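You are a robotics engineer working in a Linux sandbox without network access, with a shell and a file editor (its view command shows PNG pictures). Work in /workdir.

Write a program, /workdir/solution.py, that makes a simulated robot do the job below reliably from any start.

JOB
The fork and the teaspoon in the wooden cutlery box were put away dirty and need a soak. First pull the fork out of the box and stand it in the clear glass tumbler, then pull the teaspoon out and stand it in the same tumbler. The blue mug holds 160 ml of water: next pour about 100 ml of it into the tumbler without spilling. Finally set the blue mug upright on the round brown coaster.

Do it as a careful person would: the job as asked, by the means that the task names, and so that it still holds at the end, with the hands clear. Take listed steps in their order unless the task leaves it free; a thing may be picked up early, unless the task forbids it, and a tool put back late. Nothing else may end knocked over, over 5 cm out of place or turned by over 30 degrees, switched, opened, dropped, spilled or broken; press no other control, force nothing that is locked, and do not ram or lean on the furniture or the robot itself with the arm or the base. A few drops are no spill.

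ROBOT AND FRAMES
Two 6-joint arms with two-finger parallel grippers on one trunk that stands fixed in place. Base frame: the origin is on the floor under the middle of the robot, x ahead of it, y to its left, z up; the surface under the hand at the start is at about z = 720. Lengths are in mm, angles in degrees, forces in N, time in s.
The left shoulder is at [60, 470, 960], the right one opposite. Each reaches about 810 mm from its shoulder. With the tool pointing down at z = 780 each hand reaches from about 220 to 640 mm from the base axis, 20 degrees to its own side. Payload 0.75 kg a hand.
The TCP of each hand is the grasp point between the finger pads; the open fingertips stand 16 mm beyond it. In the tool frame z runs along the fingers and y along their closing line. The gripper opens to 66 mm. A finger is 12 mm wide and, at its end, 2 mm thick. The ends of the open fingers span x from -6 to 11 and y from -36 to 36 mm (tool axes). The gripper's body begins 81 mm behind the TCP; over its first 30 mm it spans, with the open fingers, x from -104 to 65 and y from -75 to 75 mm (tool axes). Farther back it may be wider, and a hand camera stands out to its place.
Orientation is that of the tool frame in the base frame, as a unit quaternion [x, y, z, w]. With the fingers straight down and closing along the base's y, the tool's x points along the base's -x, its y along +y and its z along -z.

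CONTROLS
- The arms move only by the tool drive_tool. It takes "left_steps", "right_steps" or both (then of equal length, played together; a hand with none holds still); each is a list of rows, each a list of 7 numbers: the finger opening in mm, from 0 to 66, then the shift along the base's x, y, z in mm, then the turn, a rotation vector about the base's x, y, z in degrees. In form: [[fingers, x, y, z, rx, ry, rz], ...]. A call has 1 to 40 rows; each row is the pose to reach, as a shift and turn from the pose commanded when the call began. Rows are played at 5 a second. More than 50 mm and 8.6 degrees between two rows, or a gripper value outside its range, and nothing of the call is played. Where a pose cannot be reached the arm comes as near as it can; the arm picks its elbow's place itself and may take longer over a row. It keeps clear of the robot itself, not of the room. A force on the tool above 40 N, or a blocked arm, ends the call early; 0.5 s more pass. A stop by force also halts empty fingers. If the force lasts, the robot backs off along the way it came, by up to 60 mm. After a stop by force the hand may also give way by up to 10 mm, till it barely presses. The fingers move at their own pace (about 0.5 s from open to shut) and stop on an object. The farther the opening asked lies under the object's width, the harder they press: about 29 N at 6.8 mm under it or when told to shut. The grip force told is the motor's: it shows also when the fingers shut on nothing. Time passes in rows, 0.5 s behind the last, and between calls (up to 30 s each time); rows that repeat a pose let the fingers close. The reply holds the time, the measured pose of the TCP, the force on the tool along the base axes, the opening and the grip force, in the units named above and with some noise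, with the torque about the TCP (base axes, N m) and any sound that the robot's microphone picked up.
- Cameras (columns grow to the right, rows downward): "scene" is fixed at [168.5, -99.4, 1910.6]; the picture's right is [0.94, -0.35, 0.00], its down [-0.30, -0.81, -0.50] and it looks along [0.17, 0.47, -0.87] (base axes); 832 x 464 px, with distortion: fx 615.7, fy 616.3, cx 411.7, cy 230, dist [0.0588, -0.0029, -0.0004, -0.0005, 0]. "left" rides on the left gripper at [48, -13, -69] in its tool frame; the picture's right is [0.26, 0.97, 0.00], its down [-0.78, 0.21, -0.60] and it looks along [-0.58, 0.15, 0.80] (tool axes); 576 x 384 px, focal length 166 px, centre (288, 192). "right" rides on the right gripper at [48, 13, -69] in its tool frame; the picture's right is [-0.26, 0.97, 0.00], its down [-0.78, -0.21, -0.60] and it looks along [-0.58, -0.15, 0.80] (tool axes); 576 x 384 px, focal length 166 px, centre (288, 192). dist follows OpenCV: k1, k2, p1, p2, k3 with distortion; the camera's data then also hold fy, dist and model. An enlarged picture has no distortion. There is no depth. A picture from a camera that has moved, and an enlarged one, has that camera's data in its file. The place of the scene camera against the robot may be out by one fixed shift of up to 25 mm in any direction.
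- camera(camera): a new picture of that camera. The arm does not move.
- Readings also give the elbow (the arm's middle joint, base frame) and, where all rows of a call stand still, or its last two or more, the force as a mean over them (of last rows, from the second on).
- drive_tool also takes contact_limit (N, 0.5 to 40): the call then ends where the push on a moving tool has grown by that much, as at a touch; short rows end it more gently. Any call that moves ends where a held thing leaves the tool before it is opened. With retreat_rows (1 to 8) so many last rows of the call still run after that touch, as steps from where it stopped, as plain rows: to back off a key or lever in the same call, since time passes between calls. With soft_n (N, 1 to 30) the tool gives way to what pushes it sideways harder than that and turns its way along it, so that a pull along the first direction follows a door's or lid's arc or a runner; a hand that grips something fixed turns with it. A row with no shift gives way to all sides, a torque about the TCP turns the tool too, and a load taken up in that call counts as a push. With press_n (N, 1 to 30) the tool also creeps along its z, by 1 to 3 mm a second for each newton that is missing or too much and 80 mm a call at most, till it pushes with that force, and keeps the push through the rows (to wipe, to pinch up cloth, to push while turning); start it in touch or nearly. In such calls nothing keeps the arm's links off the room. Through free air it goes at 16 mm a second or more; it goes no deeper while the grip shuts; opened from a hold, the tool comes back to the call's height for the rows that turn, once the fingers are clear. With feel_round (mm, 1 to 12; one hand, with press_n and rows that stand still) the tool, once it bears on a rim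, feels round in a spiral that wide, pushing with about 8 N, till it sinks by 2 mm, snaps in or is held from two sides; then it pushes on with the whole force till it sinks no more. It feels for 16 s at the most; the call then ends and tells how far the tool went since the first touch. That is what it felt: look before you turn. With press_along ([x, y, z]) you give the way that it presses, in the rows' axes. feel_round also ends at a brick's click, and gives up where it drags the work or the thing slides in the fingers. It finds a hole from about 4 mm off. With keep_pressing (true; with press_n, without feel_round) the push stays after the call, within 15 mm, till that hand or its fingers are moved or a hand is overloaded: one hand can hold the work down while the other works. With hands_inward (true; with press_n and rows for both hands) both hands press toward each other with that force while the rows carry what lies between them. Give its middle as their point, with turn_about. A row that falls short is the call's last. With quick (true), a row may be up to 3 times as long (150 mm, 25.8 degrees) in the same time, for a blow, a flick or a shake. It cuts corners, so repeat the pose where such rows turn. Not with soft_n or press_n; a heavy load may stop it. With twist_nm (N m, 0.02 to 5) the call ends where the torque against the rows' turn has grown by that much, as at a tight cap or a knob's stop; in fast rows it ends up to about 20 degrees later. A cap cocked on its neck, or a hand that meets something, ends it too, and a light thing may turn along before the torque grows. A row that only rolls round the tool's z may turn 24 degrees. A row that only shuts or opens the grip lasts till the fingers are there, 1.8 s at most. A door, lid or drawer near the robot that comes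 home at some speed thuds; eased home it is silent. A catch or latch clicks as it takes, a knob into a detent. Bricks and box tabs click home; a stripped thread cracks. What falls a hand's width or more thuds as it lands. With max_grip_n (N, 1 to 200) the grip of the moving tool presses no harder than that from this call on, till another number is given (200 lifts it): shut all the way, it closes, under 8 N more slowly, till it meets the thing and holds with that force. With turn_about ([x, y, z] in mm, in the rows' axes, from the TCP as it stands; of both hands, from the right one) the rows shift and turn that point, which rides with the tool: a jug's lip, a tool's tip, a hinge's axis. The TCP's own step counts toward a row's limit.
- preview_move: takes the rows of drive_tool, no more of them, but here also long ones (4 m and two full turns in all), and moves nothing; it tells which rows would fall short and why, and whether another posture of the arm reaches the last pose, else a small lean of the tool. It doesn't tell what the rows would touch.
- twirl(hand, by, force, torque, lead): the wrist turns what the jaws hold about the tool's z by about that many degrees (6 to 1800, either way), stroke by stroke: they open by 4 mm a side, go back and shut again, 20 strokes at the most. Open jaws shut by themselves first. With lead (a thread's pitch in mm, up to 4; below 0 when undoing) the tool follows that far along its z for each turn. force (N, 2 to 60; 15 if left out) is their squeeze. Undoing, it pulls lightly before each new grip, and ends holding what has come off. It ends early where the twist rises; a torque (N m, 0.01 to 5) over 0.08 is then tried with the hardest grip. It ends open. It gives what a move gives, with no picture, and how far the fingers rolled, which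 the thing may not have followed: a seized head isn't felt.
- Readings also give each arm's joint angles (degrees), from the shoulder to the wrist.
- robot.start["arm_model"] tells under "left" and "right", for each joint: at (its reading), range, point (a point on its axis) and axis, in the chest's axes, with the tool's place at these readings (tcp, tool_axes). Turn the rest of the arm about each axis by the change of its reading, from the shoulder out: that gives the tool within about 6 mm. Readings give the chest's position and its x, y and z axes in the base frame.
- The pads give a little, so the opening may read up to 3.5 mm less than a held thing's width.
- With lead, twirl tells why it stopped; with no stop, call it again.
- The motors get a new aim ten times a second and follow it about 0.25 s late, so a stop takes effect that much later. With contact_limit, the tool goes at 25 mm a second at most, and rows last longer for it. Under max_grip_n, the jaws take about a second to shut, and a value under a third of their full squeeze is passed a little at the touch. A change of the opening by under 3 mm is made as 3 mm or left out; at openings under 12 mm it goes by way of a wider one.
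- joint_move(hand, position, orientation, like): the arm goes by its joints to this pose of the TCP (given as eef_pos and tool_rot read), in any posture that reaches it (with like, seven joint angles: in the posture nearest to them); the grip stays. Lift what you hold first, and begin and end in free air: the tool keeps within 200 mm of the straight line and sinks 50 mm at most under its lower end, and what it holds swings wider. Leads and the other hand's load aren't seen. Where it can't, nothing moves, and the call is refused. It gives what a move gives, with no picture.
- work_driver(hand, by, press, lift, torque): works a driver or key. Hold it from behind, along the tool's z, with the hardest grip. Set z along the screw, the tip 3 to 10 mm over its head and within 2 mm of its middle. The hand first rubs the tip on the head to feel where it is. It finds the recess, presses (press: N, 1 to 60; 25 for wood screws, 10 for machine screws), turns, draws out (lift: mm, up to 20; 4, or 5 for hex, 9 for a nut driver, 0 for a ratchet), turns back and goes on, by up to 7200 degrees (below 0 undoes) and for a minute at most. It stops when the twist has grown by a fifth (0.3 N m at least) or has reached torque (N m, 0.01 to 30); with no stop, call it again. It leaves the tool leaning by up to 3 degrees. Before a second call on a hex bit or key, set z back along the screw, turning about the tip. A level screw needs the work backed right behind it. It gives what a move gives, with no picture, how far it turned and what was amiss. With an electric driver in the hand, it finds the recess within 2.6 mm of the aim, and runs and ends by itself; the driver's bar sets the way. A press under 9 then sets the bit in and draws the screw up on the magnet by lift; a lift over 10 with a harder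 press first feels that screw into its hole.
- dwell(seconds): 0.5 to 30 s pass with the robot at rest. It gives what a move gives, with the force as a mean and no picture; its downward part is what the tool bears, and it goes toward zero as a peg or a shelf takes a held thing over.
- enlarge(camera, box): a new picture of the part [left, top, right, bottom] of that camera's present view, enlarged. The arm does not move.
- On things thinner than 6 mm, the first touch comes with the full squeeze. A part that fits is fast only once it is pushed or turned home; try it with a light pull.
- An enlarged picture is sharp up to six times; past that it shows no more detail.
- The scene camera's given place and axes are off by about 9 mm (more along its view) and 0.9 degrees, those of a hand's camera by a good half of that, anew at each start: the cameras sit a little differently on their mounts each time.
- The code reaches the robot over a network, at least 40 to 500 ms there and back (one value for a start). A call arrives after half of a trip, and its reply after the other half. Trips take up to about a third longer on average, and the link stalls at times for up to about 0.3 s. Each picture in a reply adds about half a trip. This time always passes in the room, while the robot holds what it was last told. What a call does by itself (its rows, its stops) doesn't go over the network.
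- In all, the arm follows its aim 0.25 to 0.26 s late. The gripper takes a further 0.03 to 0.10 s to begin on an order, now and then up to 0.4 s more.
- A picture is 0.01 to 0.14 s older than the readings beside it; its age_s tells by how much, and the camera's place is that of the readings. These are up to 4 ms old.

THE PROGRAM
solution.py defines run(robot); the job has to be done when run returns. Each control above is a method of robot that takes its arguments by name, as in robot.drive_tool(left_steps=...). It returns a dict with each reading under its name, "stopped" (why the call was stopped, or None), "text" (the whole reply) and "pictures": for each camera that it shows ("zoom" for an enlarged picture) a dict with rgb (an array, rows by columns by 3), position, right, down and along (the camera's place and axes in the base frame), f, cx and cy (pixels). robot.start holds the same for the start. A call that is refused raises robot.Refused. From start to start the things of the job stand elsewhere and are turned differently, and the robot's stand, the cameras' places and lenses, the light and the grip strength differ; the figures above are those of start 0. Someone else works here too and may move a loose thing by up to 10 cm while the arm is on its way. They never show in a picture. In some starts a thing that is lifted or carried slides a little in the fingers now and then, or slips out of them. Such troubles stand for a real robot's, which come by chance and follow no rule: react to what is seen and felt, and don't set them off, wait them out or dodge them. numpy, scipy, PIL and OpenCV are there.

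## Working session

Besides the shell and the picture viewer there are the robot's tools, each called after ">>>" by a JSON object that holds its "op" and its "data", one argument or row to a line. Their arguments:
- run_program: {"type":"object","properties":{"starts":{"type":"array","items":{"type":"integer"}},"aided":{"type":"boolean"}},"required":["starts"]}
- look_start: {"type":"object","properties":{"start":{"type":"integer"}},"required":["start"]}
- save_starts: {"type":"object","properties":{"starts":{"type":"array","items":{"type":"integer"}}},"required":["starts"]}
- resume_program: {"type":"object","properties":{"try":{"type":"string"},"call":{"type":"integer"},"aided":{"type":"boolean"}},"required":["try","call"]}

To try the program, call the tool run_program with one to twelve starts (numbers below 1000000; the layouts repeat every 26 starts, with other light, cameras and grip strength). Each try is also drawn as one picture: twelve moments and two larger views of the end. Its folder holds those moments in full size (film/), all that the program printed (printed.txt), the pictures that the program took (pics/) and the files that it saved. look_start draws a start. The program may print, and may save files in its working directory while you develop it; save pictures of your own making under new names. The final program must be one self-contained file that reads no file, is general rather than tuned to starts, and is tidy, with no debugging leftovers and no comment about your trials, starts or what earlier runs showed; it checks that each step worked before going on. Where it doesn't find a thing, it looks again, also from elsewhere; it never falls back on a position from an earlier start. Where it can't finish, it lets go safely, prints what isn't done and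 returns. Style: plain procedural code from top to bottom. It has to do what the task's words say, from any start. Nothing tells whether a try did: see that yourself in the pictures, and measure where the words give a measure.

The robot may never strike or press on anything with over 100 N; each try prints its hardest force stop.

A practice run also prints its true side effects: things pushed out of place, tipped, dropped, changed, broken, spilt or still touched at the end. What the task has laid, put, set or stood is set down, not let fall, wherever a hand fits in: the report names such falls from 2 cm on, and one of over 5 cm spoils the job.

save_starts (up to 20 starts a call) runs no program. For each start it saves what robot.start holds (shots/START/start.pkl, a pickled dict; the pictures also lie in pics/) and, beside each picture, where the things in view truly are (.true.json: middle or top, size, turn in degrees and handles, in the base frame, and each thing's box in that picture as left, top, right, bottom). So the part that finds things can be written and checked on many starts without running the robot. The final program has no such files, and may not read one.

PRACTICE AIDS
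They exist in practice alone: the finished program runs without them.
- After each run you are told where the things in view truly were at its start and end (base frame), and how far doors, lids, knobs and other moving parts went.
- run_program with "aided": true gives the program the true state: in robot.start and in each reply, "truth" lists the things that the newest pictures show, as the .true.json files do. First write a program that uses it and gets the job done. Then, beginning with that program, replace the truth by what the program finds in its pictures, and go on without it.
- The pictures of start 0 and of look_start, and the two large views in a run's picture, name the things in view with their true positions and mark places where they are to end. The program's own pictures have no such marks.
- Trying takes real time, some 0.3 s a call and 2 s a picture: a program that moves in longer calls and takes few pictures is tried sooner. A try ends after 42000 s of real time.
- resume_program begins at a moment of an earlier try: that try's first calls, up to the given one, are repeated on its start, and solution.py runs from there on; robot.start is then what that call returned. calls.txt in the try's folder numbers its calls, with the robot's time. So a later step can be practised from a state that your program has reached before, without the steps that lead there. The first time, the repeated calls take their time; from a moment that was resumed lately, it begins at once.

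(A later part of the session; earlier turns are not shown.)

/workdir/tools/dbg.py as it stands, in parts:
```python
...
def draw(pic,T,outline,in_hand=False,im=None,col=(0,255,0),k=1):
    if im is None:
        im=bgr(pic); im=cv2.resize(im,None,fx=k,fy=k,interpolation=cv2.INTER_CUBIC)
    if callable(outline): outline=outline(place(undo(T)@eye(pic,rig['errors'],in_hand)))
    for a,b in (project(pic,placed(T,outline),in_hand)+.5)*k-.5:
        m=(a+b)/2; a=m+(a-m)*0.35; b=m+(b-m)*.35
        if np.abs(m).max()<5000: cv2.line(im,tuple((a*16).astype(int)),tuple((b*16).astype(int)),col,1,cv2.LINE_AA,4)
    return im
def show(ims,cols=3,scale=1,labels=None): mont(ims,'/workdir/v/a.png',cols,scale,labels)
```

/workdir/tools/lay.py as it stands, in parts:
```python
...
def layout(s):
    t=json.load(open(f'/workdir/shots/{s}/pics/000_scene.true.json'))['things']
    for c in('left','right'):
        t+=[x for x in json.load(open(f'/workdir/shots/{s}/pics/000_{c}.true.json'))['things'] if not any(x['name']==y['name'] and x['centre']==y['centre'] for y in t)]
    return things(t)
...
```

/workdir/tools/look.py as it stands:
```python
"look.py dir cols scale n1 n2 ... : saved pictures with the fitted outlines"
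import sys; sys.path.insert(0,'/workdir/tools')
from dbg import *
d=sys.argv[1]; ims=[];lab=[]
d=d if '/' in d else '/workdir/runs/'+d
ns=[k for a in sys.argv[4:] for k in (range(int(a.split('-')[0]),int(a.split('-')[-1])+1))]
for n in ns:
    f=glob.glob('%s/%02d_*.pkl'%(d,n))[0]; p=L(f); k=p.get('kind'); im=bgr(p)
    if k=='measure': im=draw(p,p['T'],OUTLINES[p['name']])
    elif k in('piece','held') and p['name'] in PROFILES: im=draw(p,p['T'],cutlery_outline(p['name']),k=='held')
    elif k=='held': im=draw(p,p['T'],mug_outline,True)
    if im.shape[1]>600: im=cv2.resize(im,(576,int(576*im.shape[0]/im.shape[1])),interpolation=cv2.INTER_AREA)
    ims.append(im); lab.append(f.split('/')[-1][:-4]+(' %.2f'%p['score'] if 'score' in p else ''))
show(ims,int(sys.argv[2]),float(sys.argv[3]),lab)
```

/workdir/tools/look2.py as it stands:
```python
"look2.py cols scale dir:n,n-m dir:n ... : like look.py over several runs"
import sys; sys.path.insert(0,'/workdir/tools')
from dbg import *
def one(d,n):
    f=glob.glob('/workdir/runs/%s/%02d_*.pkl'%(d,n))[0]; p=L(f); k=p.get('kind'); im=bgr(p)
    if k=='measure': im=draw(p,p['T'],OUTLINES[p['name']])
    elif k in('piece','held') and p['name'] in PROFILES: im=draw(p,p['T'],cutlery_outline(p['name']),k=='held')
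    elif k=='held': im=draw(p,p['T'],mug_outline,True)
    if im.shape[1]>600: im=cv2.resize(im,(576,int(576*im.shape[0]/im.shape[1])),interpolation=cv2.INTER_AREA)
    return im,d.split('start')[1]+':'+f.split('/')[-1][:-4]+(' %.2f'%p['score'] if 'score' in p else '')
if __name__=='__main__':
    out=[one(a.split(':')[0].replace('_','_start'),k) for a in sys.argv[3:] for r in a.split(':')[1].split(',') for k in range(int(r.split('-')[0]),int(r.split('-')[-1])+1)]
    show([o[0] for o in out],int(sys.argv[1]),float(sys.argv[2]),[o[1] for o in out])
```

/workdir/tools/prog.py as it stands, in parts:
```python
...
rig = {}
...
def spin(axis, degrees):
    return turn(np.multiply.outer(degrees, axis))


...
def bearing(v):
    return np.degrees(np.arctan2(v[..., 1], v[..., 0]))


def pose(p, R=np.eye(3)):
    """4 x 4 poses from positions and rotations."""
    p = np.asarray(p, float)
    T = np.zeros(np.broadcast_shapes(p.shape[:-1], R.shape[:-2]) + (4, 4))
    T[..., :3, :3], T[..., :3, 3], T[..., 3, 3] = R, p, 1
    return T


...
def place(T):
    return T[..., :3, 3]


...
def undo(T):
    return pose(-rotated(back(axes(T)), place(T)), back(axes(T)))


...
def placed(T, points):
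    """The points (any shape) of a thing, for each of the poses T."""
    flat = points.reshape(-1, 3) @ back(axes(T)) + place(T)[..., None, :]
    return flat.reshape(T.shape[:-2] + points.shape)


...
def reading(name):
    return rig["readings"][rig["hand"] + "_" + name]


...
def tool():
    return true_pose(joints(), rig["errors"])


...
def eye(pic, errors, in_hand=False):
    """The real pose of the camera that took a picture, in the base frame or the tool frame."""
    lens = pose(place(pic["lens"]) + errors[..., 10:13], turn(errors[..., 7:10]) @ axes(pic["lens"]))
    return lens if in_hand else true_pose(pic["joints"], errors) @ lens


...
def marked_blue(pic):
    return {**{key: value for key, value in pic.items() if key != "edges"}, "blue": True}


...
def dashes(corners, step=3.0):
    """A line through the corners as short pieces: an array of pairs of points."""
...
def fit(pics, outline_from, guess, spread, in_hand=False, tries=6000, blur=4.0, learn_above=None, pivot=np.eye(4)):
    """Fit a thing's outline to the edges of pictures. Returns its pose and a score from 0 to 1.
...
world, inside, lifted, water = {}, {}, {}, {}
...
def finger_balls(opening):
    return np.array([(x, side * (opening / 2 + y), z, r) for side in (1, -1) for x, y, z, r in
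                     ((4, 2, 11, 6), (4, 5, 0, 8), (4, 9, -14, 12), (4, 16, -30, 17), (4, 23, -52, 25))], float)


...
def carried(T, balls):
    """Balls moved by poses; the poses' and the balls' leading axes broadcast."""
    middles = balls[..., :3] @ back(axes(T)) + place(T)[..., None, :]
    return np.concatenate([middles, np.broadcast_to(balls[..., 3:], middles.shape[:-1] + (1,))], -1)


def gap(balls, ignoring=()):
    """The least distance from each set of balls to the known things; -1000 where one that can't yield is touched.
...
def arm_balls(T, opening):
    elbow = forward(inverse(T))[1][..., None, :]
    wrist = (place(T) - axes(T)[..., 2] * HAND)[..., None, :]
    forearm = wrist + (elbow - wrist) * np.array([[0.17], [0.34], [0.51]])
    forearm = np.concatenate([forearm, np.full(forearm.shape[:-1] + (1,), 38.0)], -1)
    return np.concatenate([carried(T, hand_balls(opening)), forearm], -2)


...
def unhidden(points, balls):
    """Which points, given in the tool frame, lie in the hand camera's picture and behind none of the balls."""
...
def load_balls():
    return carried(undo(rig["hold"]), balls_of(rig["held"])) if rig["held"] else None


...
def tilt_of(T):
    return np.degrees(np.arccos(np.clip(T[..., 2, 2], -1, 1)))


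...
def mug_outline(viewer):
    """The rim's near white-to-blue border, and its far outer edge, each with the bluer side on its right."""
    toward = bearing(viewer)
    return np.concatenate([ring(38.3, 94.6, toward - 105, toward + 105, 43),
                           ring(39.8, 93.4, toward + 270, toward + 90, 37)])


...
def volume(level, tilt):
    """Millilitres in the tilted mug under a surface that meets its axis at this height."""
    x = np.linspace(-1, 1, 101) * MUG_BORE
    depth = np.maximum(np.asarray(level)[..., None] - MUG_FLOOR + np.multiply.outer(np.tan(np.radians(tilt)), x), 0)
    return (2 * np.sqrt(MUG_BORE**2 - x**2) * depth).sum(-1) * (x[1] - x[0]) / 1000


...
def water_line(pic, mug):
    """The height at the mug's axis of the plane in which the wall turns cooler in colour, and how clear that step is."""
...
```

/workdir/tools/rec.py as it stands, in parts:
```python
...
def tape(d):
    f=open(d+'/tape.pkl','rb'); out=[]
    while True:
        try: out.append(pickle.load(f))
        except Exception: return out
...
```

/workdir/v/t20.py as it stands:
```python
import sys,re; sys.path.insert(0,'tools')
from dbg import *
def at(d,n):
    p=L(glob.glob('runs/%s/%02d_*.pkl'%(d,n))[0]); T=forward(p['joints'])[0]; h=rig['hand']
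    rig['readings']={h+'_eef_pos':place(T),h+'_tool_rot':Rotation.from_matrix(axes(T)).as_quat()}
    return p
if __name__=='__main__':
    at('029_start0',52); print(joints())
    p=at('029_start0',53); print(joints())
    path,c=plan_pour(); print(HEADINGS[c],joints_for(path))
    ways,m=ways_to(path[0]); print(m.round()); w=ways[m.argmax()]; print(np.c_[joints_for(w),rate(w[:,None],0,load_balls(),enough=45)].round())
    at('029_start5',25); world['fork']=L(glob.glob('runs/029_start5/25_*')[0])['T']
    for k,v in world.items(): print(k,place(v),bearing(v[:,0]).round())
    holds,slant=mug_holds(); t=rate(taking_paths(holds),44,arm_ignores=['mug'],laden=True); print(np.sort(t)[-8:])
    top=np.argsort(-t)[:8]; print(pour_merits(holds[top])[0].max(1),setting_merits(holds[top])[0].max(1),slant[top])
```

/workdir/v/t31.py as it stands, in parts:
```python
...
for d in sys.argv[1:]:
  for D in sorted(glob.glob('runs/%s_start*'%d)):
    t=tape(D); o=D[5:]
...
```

View /workdir/v/a.png

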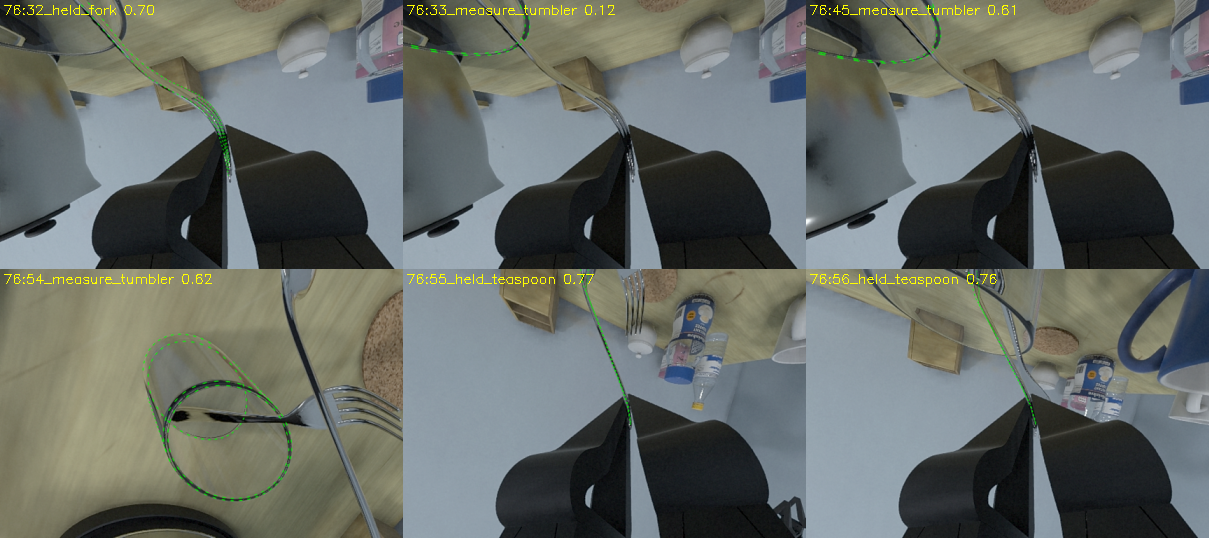

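```bash
cd /workdir && cat > v/t37.py <<'E'
import sys; sys.path.insert(0,'v')
from t20 import *
d='034_start76'; ims=[];labs=[]
for n in range(72,81):
    p=at(d,n); ims.append(draw(p,world['tumbler'],tumbler_outline)); labs.append(str(n))
show(ims,3,.62,labs)
at(d,73); t=tape('runs/'+d); tb=world['tumbler']; keep=dict(world)
for i in range(261,313):
    n,k,r=t[i]
    if n!='drive_tool': continue
    if i==273: at(d,76)
    if i==288: at(d,78)
    rig['readings']=r; hb=arm_balls(tool(),rig['opening'])
    only=lambda b,nm:gap(b,[x for x in world if x!=nm])
    lb=carried(tool(),load_balls()) if rig['held'] else hb
    print(i,'t%.0f'%r['time_s'],place(tool()).round(),'F',np.array(reading('force')).round(),'hand tum %.0f fork %.0f spoon %.0f | load tum %.0f fork %.0f'%(only(hb,'tumbler'),only(hb,'fork'),only(hb,'teaspoon'),only(lb,'tumbler'),only(lb,'fork')))
E
python3 v/t37.py
```

```text
262 t473 [ 418. -132.  962.] F [  0.   1. -14.] hand tum 55 fork 55 spoon 55 | load tum 48 fork 56
263 t482 [231.  21. 856.] F [ -7. -22.  -2.] hand tum 55 fork 55 spoon 55 | load tum 54 fork 34
266 t486 [234.  22. 807.] F [-4. -7.  1.] hand tum 55 fork 55 spoon 50 | load tum 52 fork 50
267 t487 [234.  21. 807.] F [ -4. -14.  -1.] hand tum 55 fork 55 spoon 51 | load tum 51 fork 50
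268 t488 [235.  25. 810.] F [ -9. -24.  -2.] hand tum 55 fork 55 spoon 53 | load tum 54 fork 50
269 t491 [234.  25. 802.] F [ 4. 11. 12.] hand tum 55 fork 55 spoon 49 | load tum 54 fork 55
270 t494 [233.  25. 801.] F [ 6. 16. 15.] hand tum 55 fork 55 spoon 49 | load tum 55 fork 56
271 t496 [233.  25. 801.] F [-2. -3. -0.] hand tum 55 fork 55 spoon 49 | load tum 54 fork 56
272 t499 [238.  25. 849.] F [-2. -1. -9.] hand tum 55 fork 55 spoon 55 | load tum 53 fork 34
273 t500 [238.  25. 849.] F [-2. -3. -9.] hand tum 55 fork 55 spoon 53 | load tum 55 fork 55
274 t504 [296. -49. 984.] F [ 0. -0.  6.] hand tum 55 fork 55 spoon 55 | load tum 55 fork 55
277 t507 [296. -48. 984.] F [2. 4. 7.] hand tum 55 fork 55 spoon 55 | load tum 55 fork 55
278 t515 [ 235. -113.  965.] F [ 8. 16.  2.] hand tum 55 fork 55 spoon 55 | load tum 55 fork 55
281 t522 [287. -21. 856.] F [3. 3. 6.] hand tum 53 fork 1 spoon 28 | load tum 53 fork 1
284 t526 [274.  17. 827.] F [-5. -5. 14.] hand tum 22 fork 1 spoon -8 | load tum 22 fork 1
285 t530 [268.   4. 802.] F [-2.  4.  8.] hand tum -1000 fork -6 spoon -14 | load tum -1000 fork -6
286 t532 [270.   5. 803.] F [ 0.  1. -7.] hand tum 0 fork -5 spoon -13 | load tum 0 fork -5
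287 t534 [270.   7. 809.] F [ 3.  3. -9.] hand tum 5 fork -4 spoon -11 | load tum 5 fork -4
288 t536 [271.   7. 811.] F [ 5.  4. -1.] hand tum 7 fork -3 spoon -10 | load tum 53 fork 58
291 t540 [269.  10. 814.] F [  0.  -1. -11.] hand tum 8 fork -2 spoon -12 | load tum 56 fork 60
292 t543 [270.   8. 845.] F [  0.  -1. -14.] hand tum 41 fork 14 spoon 4 | load tum 53 fork 48
295 t553 [ 519. -147.  991.] F [-16.  -8.  -5.] hand tum 55 fork 55 spoon 55 | load tum 88 fork 88
298 t559 [515.   2. 877.] F [-22. -22.  -3.] hand tum 55 fork 55 spoon 55 | load tum 88 fork 82
301 t563 [515.   0. 826.] F [4. 5. 3.] hand tum 55 fork 46 spoon 55 | load tum 88 fork 88
302 t565 [513.  -2. 824.] F [15. 14. -7.] hand tum 55 fork 44 spoon 55 | load tum 88 fork 87
303 t566 [513.   4. 833.] F [ 17.  16. -11.] hand tum 55 fork 45 spoon 55 | load tum 88 fork 88
304 t568 [513.  -0. 831.] F [1. 1. 3.] hand tum 55 fork 46 spoon 55 | load tum 88 fork 87
305 t571 [513.   3. 818.] F [-19. -18.   6.] hand tum 51 fork 44 spoon 55 | load tum 88 fork 88
306 t574 [514.   2. 818.] F [9. 8. 8.] hand tum 52 fork 44 spoon 55 | load tum 88 fork 88
307 t576 [515.   2. 818.] F [8. 5. 0.] hand tum 51 fork 44 spoon 55 | load tum 88 fork 88
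308 t579 [491. -27. 856.] F [17. 18. -6.] hand tum 55 fork 39 spoon 55 | load tum 85 fork 51
309 t580 [490. -28. 855.] F [ 7.  8. -6.] hand tum 55 fork 38 spoon 55 | load tum 83 fork 50
310 t586 [434. -32. 960.] F [1. 0. 5.] hand tum 55 fork 55 spoon 55 | load tum 88 fork 34
```

View /workdir/v/a.png

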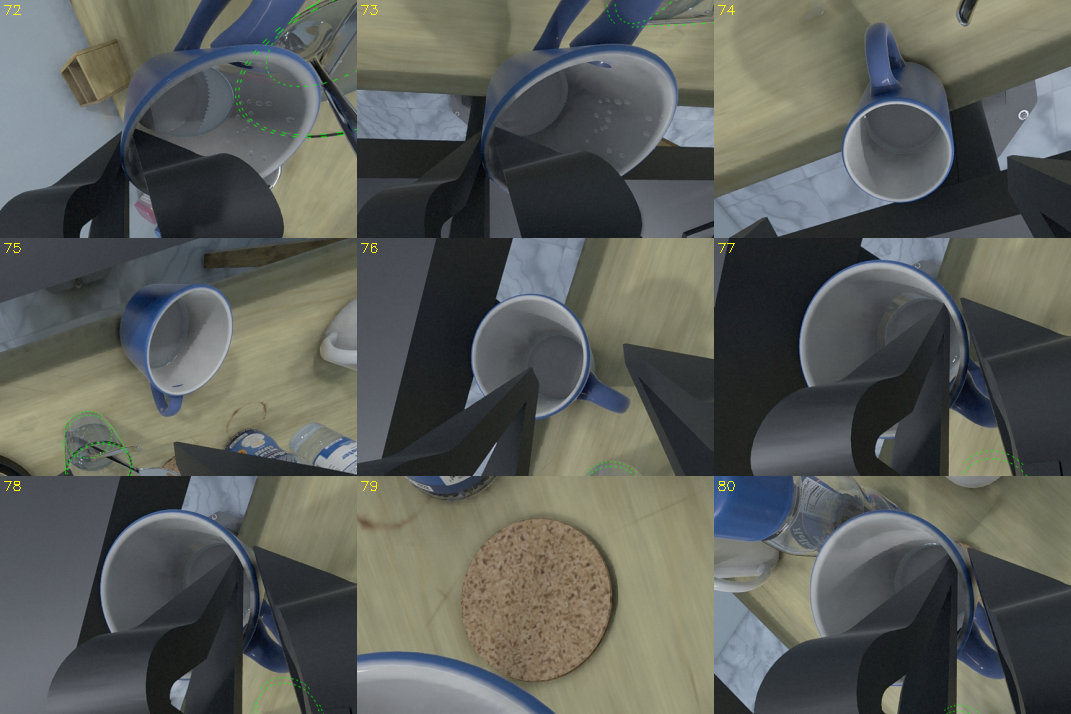

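```bash
cd /workdir; for s in 52 60 77; do echo == $s; grep -A40 "grasp mug" runs/034_start$s/log.txt | grep "grasp\|held\|water\|poured \[*[0-9]*\.[0-9]* {\| off\|pour " | sed 's/  */ /g' | cut -c1-110 | head -22; done
```

```text
== 52
 53 c166 t304 grasp mug [ 42.3 7.6 140.4 -1.8 32.3 22.6] slant 0 [ 1. -35.3 75. ]
 53 c171 t312 held mug 0.83 [ 0.3 -35.5 73.8] moved [ 2.5 -1.9 0.6] [-0.9 -2.5 0.1] 
 54 c171 t312 water 49.5 0.053 tilt 2.6 ml 162 w 5.1
 54 c175 t320 held mug 0.84 [ 0.5 -34.3 74.4] moved [ 0.6 1.1 -0.5] [ 0.9 -0.7 -0.2] 
 55 c175 t320 water 49.25 0.051 tilt 3.0 ml 161 w 4.8
 57 c183 t338 held mug 0.78 [ 1.4 -33.6 75.4] moved [-0.3 1.1 -1.1] [1.1 0.7 0.5] 
 58 c183 t338 water 49.75 0.052 tilt 31.8 ml 162 w 4.6
 58 c184 t343 pour 60.0 [[-4.0, -0.0, 134.0, -42.0, 71.0, -131.0], [9.0, 20.0, 127.0, -51.0, 94.0, -113.0]]
 58 c186 t344 held mug 0.90 [ 5.4 -34.5 78.4] moved [-3.8 1.9 -2.8] [ 1.2 2.3 -0.6] 
 59 c186 t344 water 48.0 0.052 tilt 44.6 ml 156 w 4.6
 59 c190 t351 held mug 0.93 [ 10. -34.4 81. ] moved [-3.5 2.8 -2.8] [ 1.9 2. -0.5] 
 60 c190 t351 water 28.25 0.036 tilt 44.1 ml 84 w 4.6
 60 c190 t351 poured 74.35248007236609 {'poured': 80.554382596834, 'full': 164.3691669701673}
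 60 c194 t359 held mug 0.84 [ 15.2 -34.9 82.5] moved [-4.3 2.9 -1.8] [ 1.8 2.6 -0.5] 
 61 c194 t359 water 31.25 0.024 tilt 43.9 ml 94 w 4.6
 61 c194 t359 poured 76.78318224776184 {'poured': 70.41575830252484, 'full': 164.3691669701673}
 61 c198 t367 held mug 0.89 [ 20.2 -34.6 84.5] moved [-3.5 3.1 -2.7] [ 2.1 2. -0.4] 
 62 c198 t367 water 34.0 0.015 tilt 44.1 ml 104 w 4.6
 62 c198 t367 poured 78.05051028455048 {'poured': 60.66318014496646, 'full': 164.3691669701673}
 64 c208 t393 held mug 0.88 [ 23.4 -33.2 89.4] moved [-1. 2.4 -5.4] [2.7 1.5 0.7] 
 65 c208 t393 water 38.5 0.026 tilt 2.8 ml 120 w 3.5
 66 c217 t413 water 18.0 0.053 tilt 0.0 ml 43 w 65.5
== 60
 44 c136 t256 grasp mug [ 67.5 39.4 82.5 -0.7 58.5 -81.3] slant 0 [ 1. -35.3 75. ]
 44 c143 t266 held mug 0.89 [ 5.5 -34.9 75.4] moved [ 3.5 1.6 -1.9] [ 0.3 -1.9 -0.8] 
 45 c143 t266 water 52.25 0.094 tilt 1.9 ml 172 w 5.0
 45 c147 t273 held mug 0.82 [ 7.9 -33.3 77.3] moved [ 2.8 -0.1 -2. ] [-0.7 -1.9 -0.4] 
 46 c147 t273 water 53.0 0.090 tilt 3.4 ml 175 w 5.0
 48 c155 t290 held mug 0.88 [ 8.8 -32.4 84.4] moved [ 0.8 -0.2 -7.2] [ 0.2 -1.8 0.6] 
 49 c155 t290 water 53.0 0.094 tilt 32.1 ml 175 w 4.3
 49 c156 t294 pour 310.0 [[31.0, 34.0, 78.0, 42.0, 75.0, -21.0], [21.0, 46.0, 74.0, 66.0, 93.0, -33.0]]
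 49 c158 t296 held mug 0.89 [ 11.3 -32.5 85.9] moved [ 1.8 1.4 -1.7] [ 0.6 -1.3 -0.2] 
 50 c158 t296 water 51.0 0.056 tilt 45.2 ml 167 w 4.3
 50 c162 t303 held mug 0.89 [ 13. -33.4 86.6] moved [ 1. 1.7 -0.9] [ 0.9 -0.9 -0. ] 
 51 c162 t303 water 28.0 0.023 tilt 43.7 ml 83 w 4.3
 51 c162 t303 poured 74.54959604459087 {'poured': 80.59520576209908, 'full': 163.4299145874806}
 51 c166 t310 held mug 0.85 [ 15.3 -33.4 88.1] moved [ 1.7 1.1 -1.8] [ 0.3 -1.1 -0.3] 
 52 c166 t310 water 39.25 0.022 tilt 44.7 ml 123 w 4.3
 52 c166 t310 poured 76.97519532432848 {'poured': 40.37925217150483, 'full': 163.4299145874806}
 52 c170 t317 held mug 0.86 [ 16.5 -33.4 89. ] moved [ 0.9 0.7 -1.1] [ 0.3 -1. 0.1] 
 53 c170 t317 water 40.0 0.024 tilt 44.5 ml 126 w 4.3
 54 c177 t333 held mug 0.90 [ 17.5 -32.6 90.4] moved [ 1. -0.2 -1.6] [-0.4 -0.8 -0. ] 
 55 c177 t333 water 37.0 0.025 tilt 0.8 ml 115 w 4.3
 56 c189 t357 water 17.5 0.031 tilt 0.0 ml 41 w 65.9
 56 c189 t357 off 22.108711171178065 -0.14472735
== 77
 44 c135 t296 grasp mug [ 54.8 28.6 102.3 4.9 49.7 -76.5] slant 0 [ 1. -35.3 75. ]
 44 c142 t309 held mug 0.91 [ 4.7 -36.5 76.7] moved [-3. -1.6 -4. ] [-0.6 1.7 -0.6] 
 45 c142 t309 water 52.5 0.066 tilt 1.8 ml 173 w 4.7
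 45 c146 t318 held mug 0.94 [ 5.2 -36.1 76.4] moved [-0.6 0.1 0.3] [ 0.5 0.5 -0.1] 
 46 c146 t318 water 51.25 0.051 tilt 1.8 ml 168 w 4.4
 48 c154 t338 held mug 0.88 [ 7.9 -36.6 77.1] moved [-2.1 -1.8 -0.8] [-0.8 1.1 -0.5] 
 49 c154 t338 water 51.25 0.081 tilt 31.2 ml 168 w 4.4
 49 c155 t343 pour 300.0 [[30.0, 31.0, 85.0, 52.0, 69.0, -17.0], [20.0, 41.0, 85.0, 78.0, 86.0, -36.0]]
 49 c157 t345 held mug 0.87 [ 8.3 -36.9 77.6] moved [-0.1 -0.5 -0.5] [-0.2 0.4 0.1] 
 50 c157 t345 water 49.5 0.044 tilt 45.0 ml 162 w 4.4
 50 c161 t353 held mug 0.85 [ 8.8 -37.7 77.9] moved [-0. -0.9 -0.3] [-0.4 0. -0.1] 
 51 c161 t353 water 26.5 0.027 tilt 43.6 ml 78 w 4.4
 51 c161 t353 poured 74.94822376844056 {'poured': 83.67179069854471, 'full': 161.55140982210727}
 51 c165 t362 held mug 0.91 [ 9.1 -38.2 78.2] moved [ 0. -0.6 -0.3] [-0.2 0.1 -0. ] 
 52 c165 t362 water 26.75 0.016 tilt 43.9 ml 79 w 4.4
 52 c165 t362 poured 76.98924993112247 {'poured': 82.73151509297492, 'full': 161.55140982210727}
 52 c169 t371 held mug 0.89 [ 9.4 -38.6 78.3] moved [-0. -0.4 -0.1] [-0. -0. -0.1] 
 53 c169 t371 water 46.0 0.015 tilt 43.9 ml 148 w 4.4
 53 c169 t371 poured 77.1067843818187 {'poured': 13.149533357613393, 'full': 161.55140982210727}
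 55 c178 t392 held mug 0.90 [ 9.1 -38.7 79.4] moved [ 0.3 0. -1.1] [-0. 0.2 0.2] 
 56 c178 t392 water 25.0 0.017 tilt 1.1 ml 70 w 4.4
 57 c190 t420 water 18.5 0.048 tilt 0.0 ml 45 w 66.0
```

```bash
cd /workdir && python3 tools/look2.py 2 1 034_52:53,64 034_60:44,54
```

```text
(no output)
```

View /workdir/v/a.png

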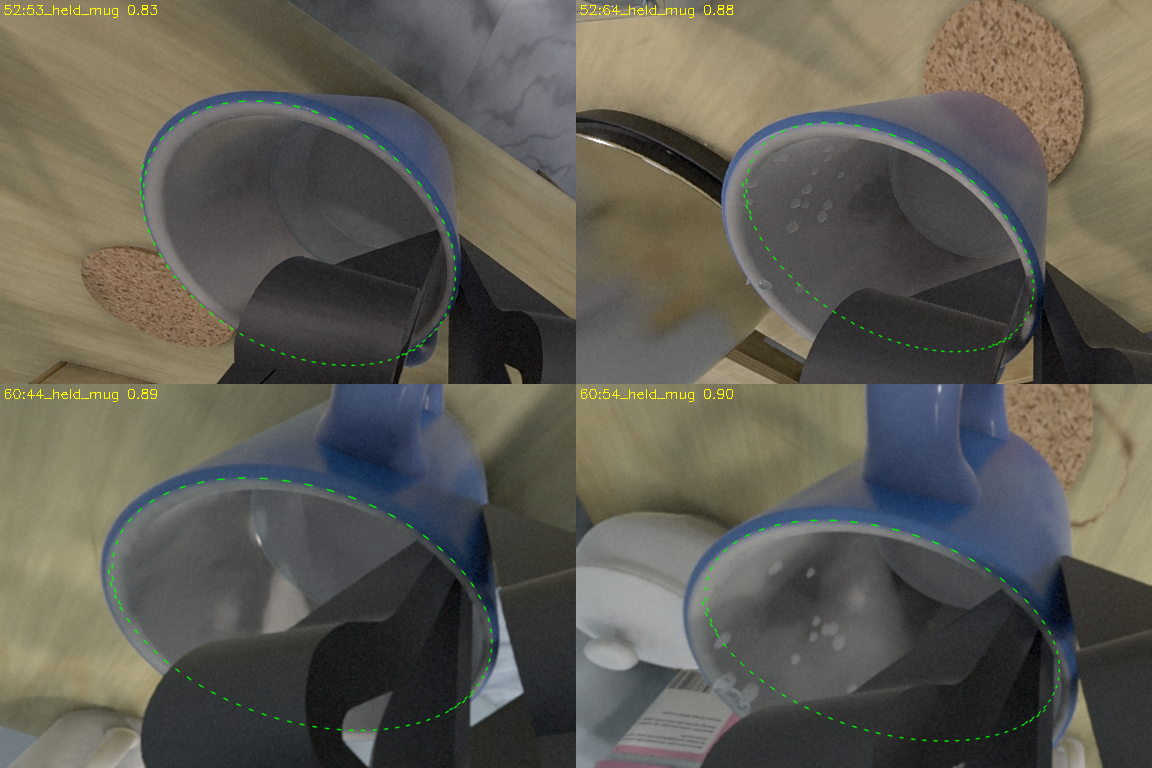

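```bash
cd /workdir && nproc && cat > v/t38.py <<'E'
"re-fit held mug sequences offline"
import os; os.environ['OMP_NUM_THREADS']=os.environ['OPENBLAS_NUM_THREADS']='1'
import sys,glob,re; sys.path.insert(0,'v')
from t20 import *
from multiprocessing import Pool
cv2.setNumThreads(1)
def rim(guess):
    def f(viewer):
        o=mug_outline(place(undo(guess)@eye(rig,rig['errors'],True)))
        return o[unhidden(placed(guess,o[:,0]),finger_balls(0)*[1,1,1,.7])]
    return f
def refit(pic,hold):
    guess,pinch=undo(hold),place(hold@pose([4,0,6])); blue=marked_blue(pic); fits=[]
    for slid,spread,pen in ((0,[1,2,3,4,3,3],0),(0,[1.5,5,8,9,5,7],.03),(20,[1,3,8,4,3,3],.03)):
        T,s=fit([blue],rim(guess),guess@pose(-slid*Z),spread,True,tries=12000,blur=5.,pivot=pose(pinch+slid*Z,spin(Z,bearing(pinch)))); fits.append((s-pen,T,s))
    return max(fits,key=lambda r:r[0])[1:]
def one(d):
    out=[]; rows=[]
    for l in open(d+'/log.txt'):
        if 'grasp mug' in l: hold=None; out.append('|'); 
        if 'held mug' in l:
            pic=at(d[5:],int(l.split()[0]))
            if hold is None: hold=undo(pic['guess'])
            T,s=refit(pic,hold); hold=undo(T); M=tool()@T; lv,c=water_line(pic,M)
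            out.append('%.2f[%.0f,%.0f,%.0f]t%.0f:%.0f'%(s,*place(T),tilt_of(M),volume(lv,tilt_of(M)))+('?' if c<.03 else ''))
            rows.append((int(l.split()[0]),T))
        if ' water ' in l and 'tilt 0.0' in l and ' w 6' in l: out.append('S'+l.split(' ml ')[1].split()[0])
    pickle.dump(rows,open(d+'/refit.pk','wb'))
    return d[6:8]+'_'+d[14:]+' '+' '.join(out).replace(' 0.',' .')
if __name__=='__main__':
    with Pool(4) as p: print('\n'.join(p.map(one,sorted(glob.glob('runs/%s_start*'%sys.argv[1])))))
E
time python3 v/t38.py '03[34]'
```

```text
2
33_32 S161 | .62[0,37,72]t3:157 .64[0,37,72]t3:157 .76[1,36,73]t31:161 .73[2,37,73]t44:153 .78[2,37,73]t44:60 .65[1,37,72]t1:56 S63
33_33 S163 | .57[-13,-36,76]t1:160 .58[-13,-35,77]t1:161 .52[-14,-36,77]t30:162 .55[-13,-35,77]t44:160 .53[-13,-36,77]t43:62 .54[-13,-36,77]t1:54 S63
33_35 S162 | .58[-0,36,74]t1:161 .59[1,36,74]t2:159 .82[2,36,74]t30:162 .82[1,35,74]t44:153 .76[1,35,75]t44:65 .76[1,35,76]t1:63 S69
33_36 S164 | .67[5,38,74]t1:160 .74[2,36,92]t1:157 | .64[5,38,74]t1:157 .78[1,37,104]t2:153 .70[-1,34,103]t31:158 .77[-0,36,103]t43:155 .77[-0,37,102]t43:65 .77[-3,29,109]t5:65 S66
33_38 S162 | .79[-12,36,77]t1:161 .76[-11,33,78]t3:161 .74[-4,35,80]t31:162 .78[-4,35,80]t44:152 .74[-3,35,80]t44:64 .60[0,36,81]t2:65 S68
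33_41 S162 | .67[-0,36,76]t2:160 .68[-0,37,76]t3:159 .81[1,37,76]t31:162 .77[0,37,76]t44:154 .76[1,37,76]t44:63 .62[0,36,76]t0:60 S66
33_42 S161 | .69[3,36,74]t1:160 .65[3,35,75]t1:160 .77[3,35,76]t31:162 .72[3,34,76]t44:153 .74[3,35,76]t44:61 .56[2,34,75]t1:60 S63
33_43 S163 | .81[-12,38,73]t1:162 .67[-13,35,74]t0:163 .72[-3,35,87]t31:162 .76[-4,34,86]t44:154 .81[-5,34,89]t44:61 .79[-2,33,96]t1:54? S62
33_44 S162 | .60[0,38,72]t1:157 .62[1,35,73]t0:158 .67[1,36,73]t30:159 .66[1,36,73]t44:154 .63[1,36,73]t44:59 .60[1,35,73]t1:63 S64
33_57 | .75[0,-37,79]t1:159 .71[1,-35,80]t3:159 .72[1,-35,80]t1:158 S160 | .85[-9,40,84]t2:154 .87[-10,38,83]t2:158 .86[-10,38,84]t32:161 .85[-11,38,83]t44:152? .84[-8,41,82]t42:71 .83[-8,40,82]t0:70? S73
34_45 S159 | .68[1,35,76]t1:159 .80[1,36,76]t1:160 .62[2,36,77]t30:158 .64[1,36,77]t42:149 .64[1,36,76]t43:60 .68[1,36,76]t42:41 .73[2,36,77]t0:42 S48
34_46 S164 | .77[0,38,73]t1:161 .64[1,36,74]t0:161 .75[4,34,87]t32:162 .83[4,35,87]t45:148 .83[4,36,87]t43:64 .72[3,34,88]t1:60 S69
34_47 S163 | .52[0,38,74]t1:161 .69[1,36,75]t1:160 .79[1,36,75]t31:163 .66[1,36,76]t45:155 .58[0,36,75]t44:60 .56[-0,35,75]t44:41 .65[1,36,75]t5:40 S44
34_48 S156 | .74[2,38,75]t2:158 .69[2,37,75]t2:159 .73[6,34,80]t34:159 .72[7,34,80]t44:148 .72[7,34,80]t44:53 .59[8,33,82]t1:47 S61
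34_52 S164 | .77[1,-37,75]t2:160 .80[1,-36,75]t2:159 .61[3,-36,77]t30:163 .63[3,-36,77]t44:150 .63[4,-36,77]t43:67 .56[4,-37,77]t43:47 .60[3,-36,77]t43:37 .74[7,-34,83]t7:36 S43
34_53 | .67[-1,-36,72]t1:162 .63[-1,-34,73]t2:162 .67[-0,-35,73]t1:158 S163 | .87[-24,37,75]t2:157 .80[-24,35,76]t1:158 .81[-25,35,75]t31:161 .85[-24,35,75]t45:158? .83[-24,35,75]t44:57 .79[-24,36,76]t0:51? S57
34_54 S162 | .73[-2,36,75]t2:162 .76[-1,35,76]t2:161 .76[-1,35,76]t31:162 .63[-1,36,76]t44:155 .67[-1,36,76]t44:57 .63[-1,34,76]t1:58? S62
34_55 | .55[2,-37,73]t1:161 .60[1,-37,73]t1:160 .61[-0,-36,73]t1:158? S162 | .62[1,36,75]t2:164 .64[1,37,75]t2:162 .70[-1,36,74]t31:161 .72[1,37,75]t44:152? .67[1,36,75]t44:61 .64[2,37,75]t1:59 S59
34_60 S163 | .64[3,-38,74]t1:161 .57[2,-36,74]t1:160 .60[3,-37,81]t29:164 .60[3,-37,81]t42:157 .56[2,-38,81]t41:70 .58[3,-38,81]t41:49? .57[2,-37,81]t41:37? .61[3,-36,82]t9:40 S41 | .67[-29,-35,75]t0:36? .62[-28,-34,76]t0:36? .66[-28,-35,76]t1:32? S39
34_66 | .76[-0,-37,75]t2:154 .76[3,-24,109]t9:151? .80[5,-23,109]t10:155? | .63[1,-37,74]t2:154 .76[2,-36,75]t1:155 .70[2,-36,75]t6:159 S163 | .72[2,37,74]t1:157 .66[3,36,75]t1:159 .81[4,36,76]t30:160 .84[9,36,80]t45:154 .77[9,36,80]t44:61 .75[8,36,80]t3:59 S66
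34_76 | .68[1,-37,76]t3:155 .72[1,-37,77]t2:155 .70[2,-36,77]t2:160 S162 | .71[2,38,75]t1:157 .71[2,37,74]t1:151? .75[3,38,75]t31:161 .69[3,38,75]t44:152 .74[3,38,75]t44:57 .68[1,38,74]t4:56? | .77[-48,-39,68]t3:46 .73[-46,-35,72]t3:45 .77[-47,-33,72]t1:60 S55
34_77 S162 | .44[-0,-38,73]t2:160 .47[0,-37,74]t1:159 .44[1,-37,74]t30:162 .44[1,-37,74]t44:153 .43[1,-37,74]t43:61 .44[1,-37,74]t44:42 .43[1,-36,73]t44:38? .38[2,-36,75]t4:51? S45
real	0m59.265s
user	1m13.158s
sys	0m1.697s
```

```bash
cd /workdir; cat > v/t39.py <<'E'
import sys; sys.path.insert(0,'v')
from t20 import *
ims=[]
for d,n in (('034_start76',4),('034_start55',4),('034_start45',4),('034_start52',9)):
    at(d,40); w=world['wall']; e=rig['errors']; p=at(d,n); rig['errors']=e
    o=np.concatenate([dashes([(x,-600,0),(x,600,0)],20)[::2] for x in (-400,-440)])
    ims.append(draw(p,w,lambda v:o)); print(place(w),bearing(w[:,0]))
show(ims,2,.9,list('abcd'))
for s in range(26):
    if s in(13,23): continue
    W=layout(s); P=lambda n,yaw=0:pose([*W[n][:2],720],spin(Z,yaw)); b=P('fork',W['teaspoon'][2]+91)@pose([24,-23,0])
    print(s,[int(place(undo(b)@P(n))[0]) for n in('mug','tumbler')],end='; ')
E
python3 v/t39.py
```

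```text
[ 636.8 -184.4  720. ] -1.1559571532443342
[ 635.7 -161.   720. ] -1.238355978340799
[ 577.7 -286.4  720. ] -4.937754158366496
[648.9 478.6 720. ] 5.306979774508701
0 [-372, -346]; 1 [-292, -334]; 2 [-284, -333]; 3 [-298, -371]; 4 [-378, -349]; 5 [-327, -321]; 6 [-294, -260]; 7 [-313, -340]; 8 [-341, -141]; 9 [-368, -355]; 10 [-286, -310]; 11 [-316, -335]; 12 [-347, -283]; 14 [-353, -281]; 15 [-346, -347]; 16 [-341, -334]; 17 [-315, -373]; 18 [-313, -371]; 19 [-374, -317]; 20 [-349, -195]; 21 [-323, -370]; 22 [-354, -309]; 24 [-370, -294]; 25 [-273, -162]; 
```

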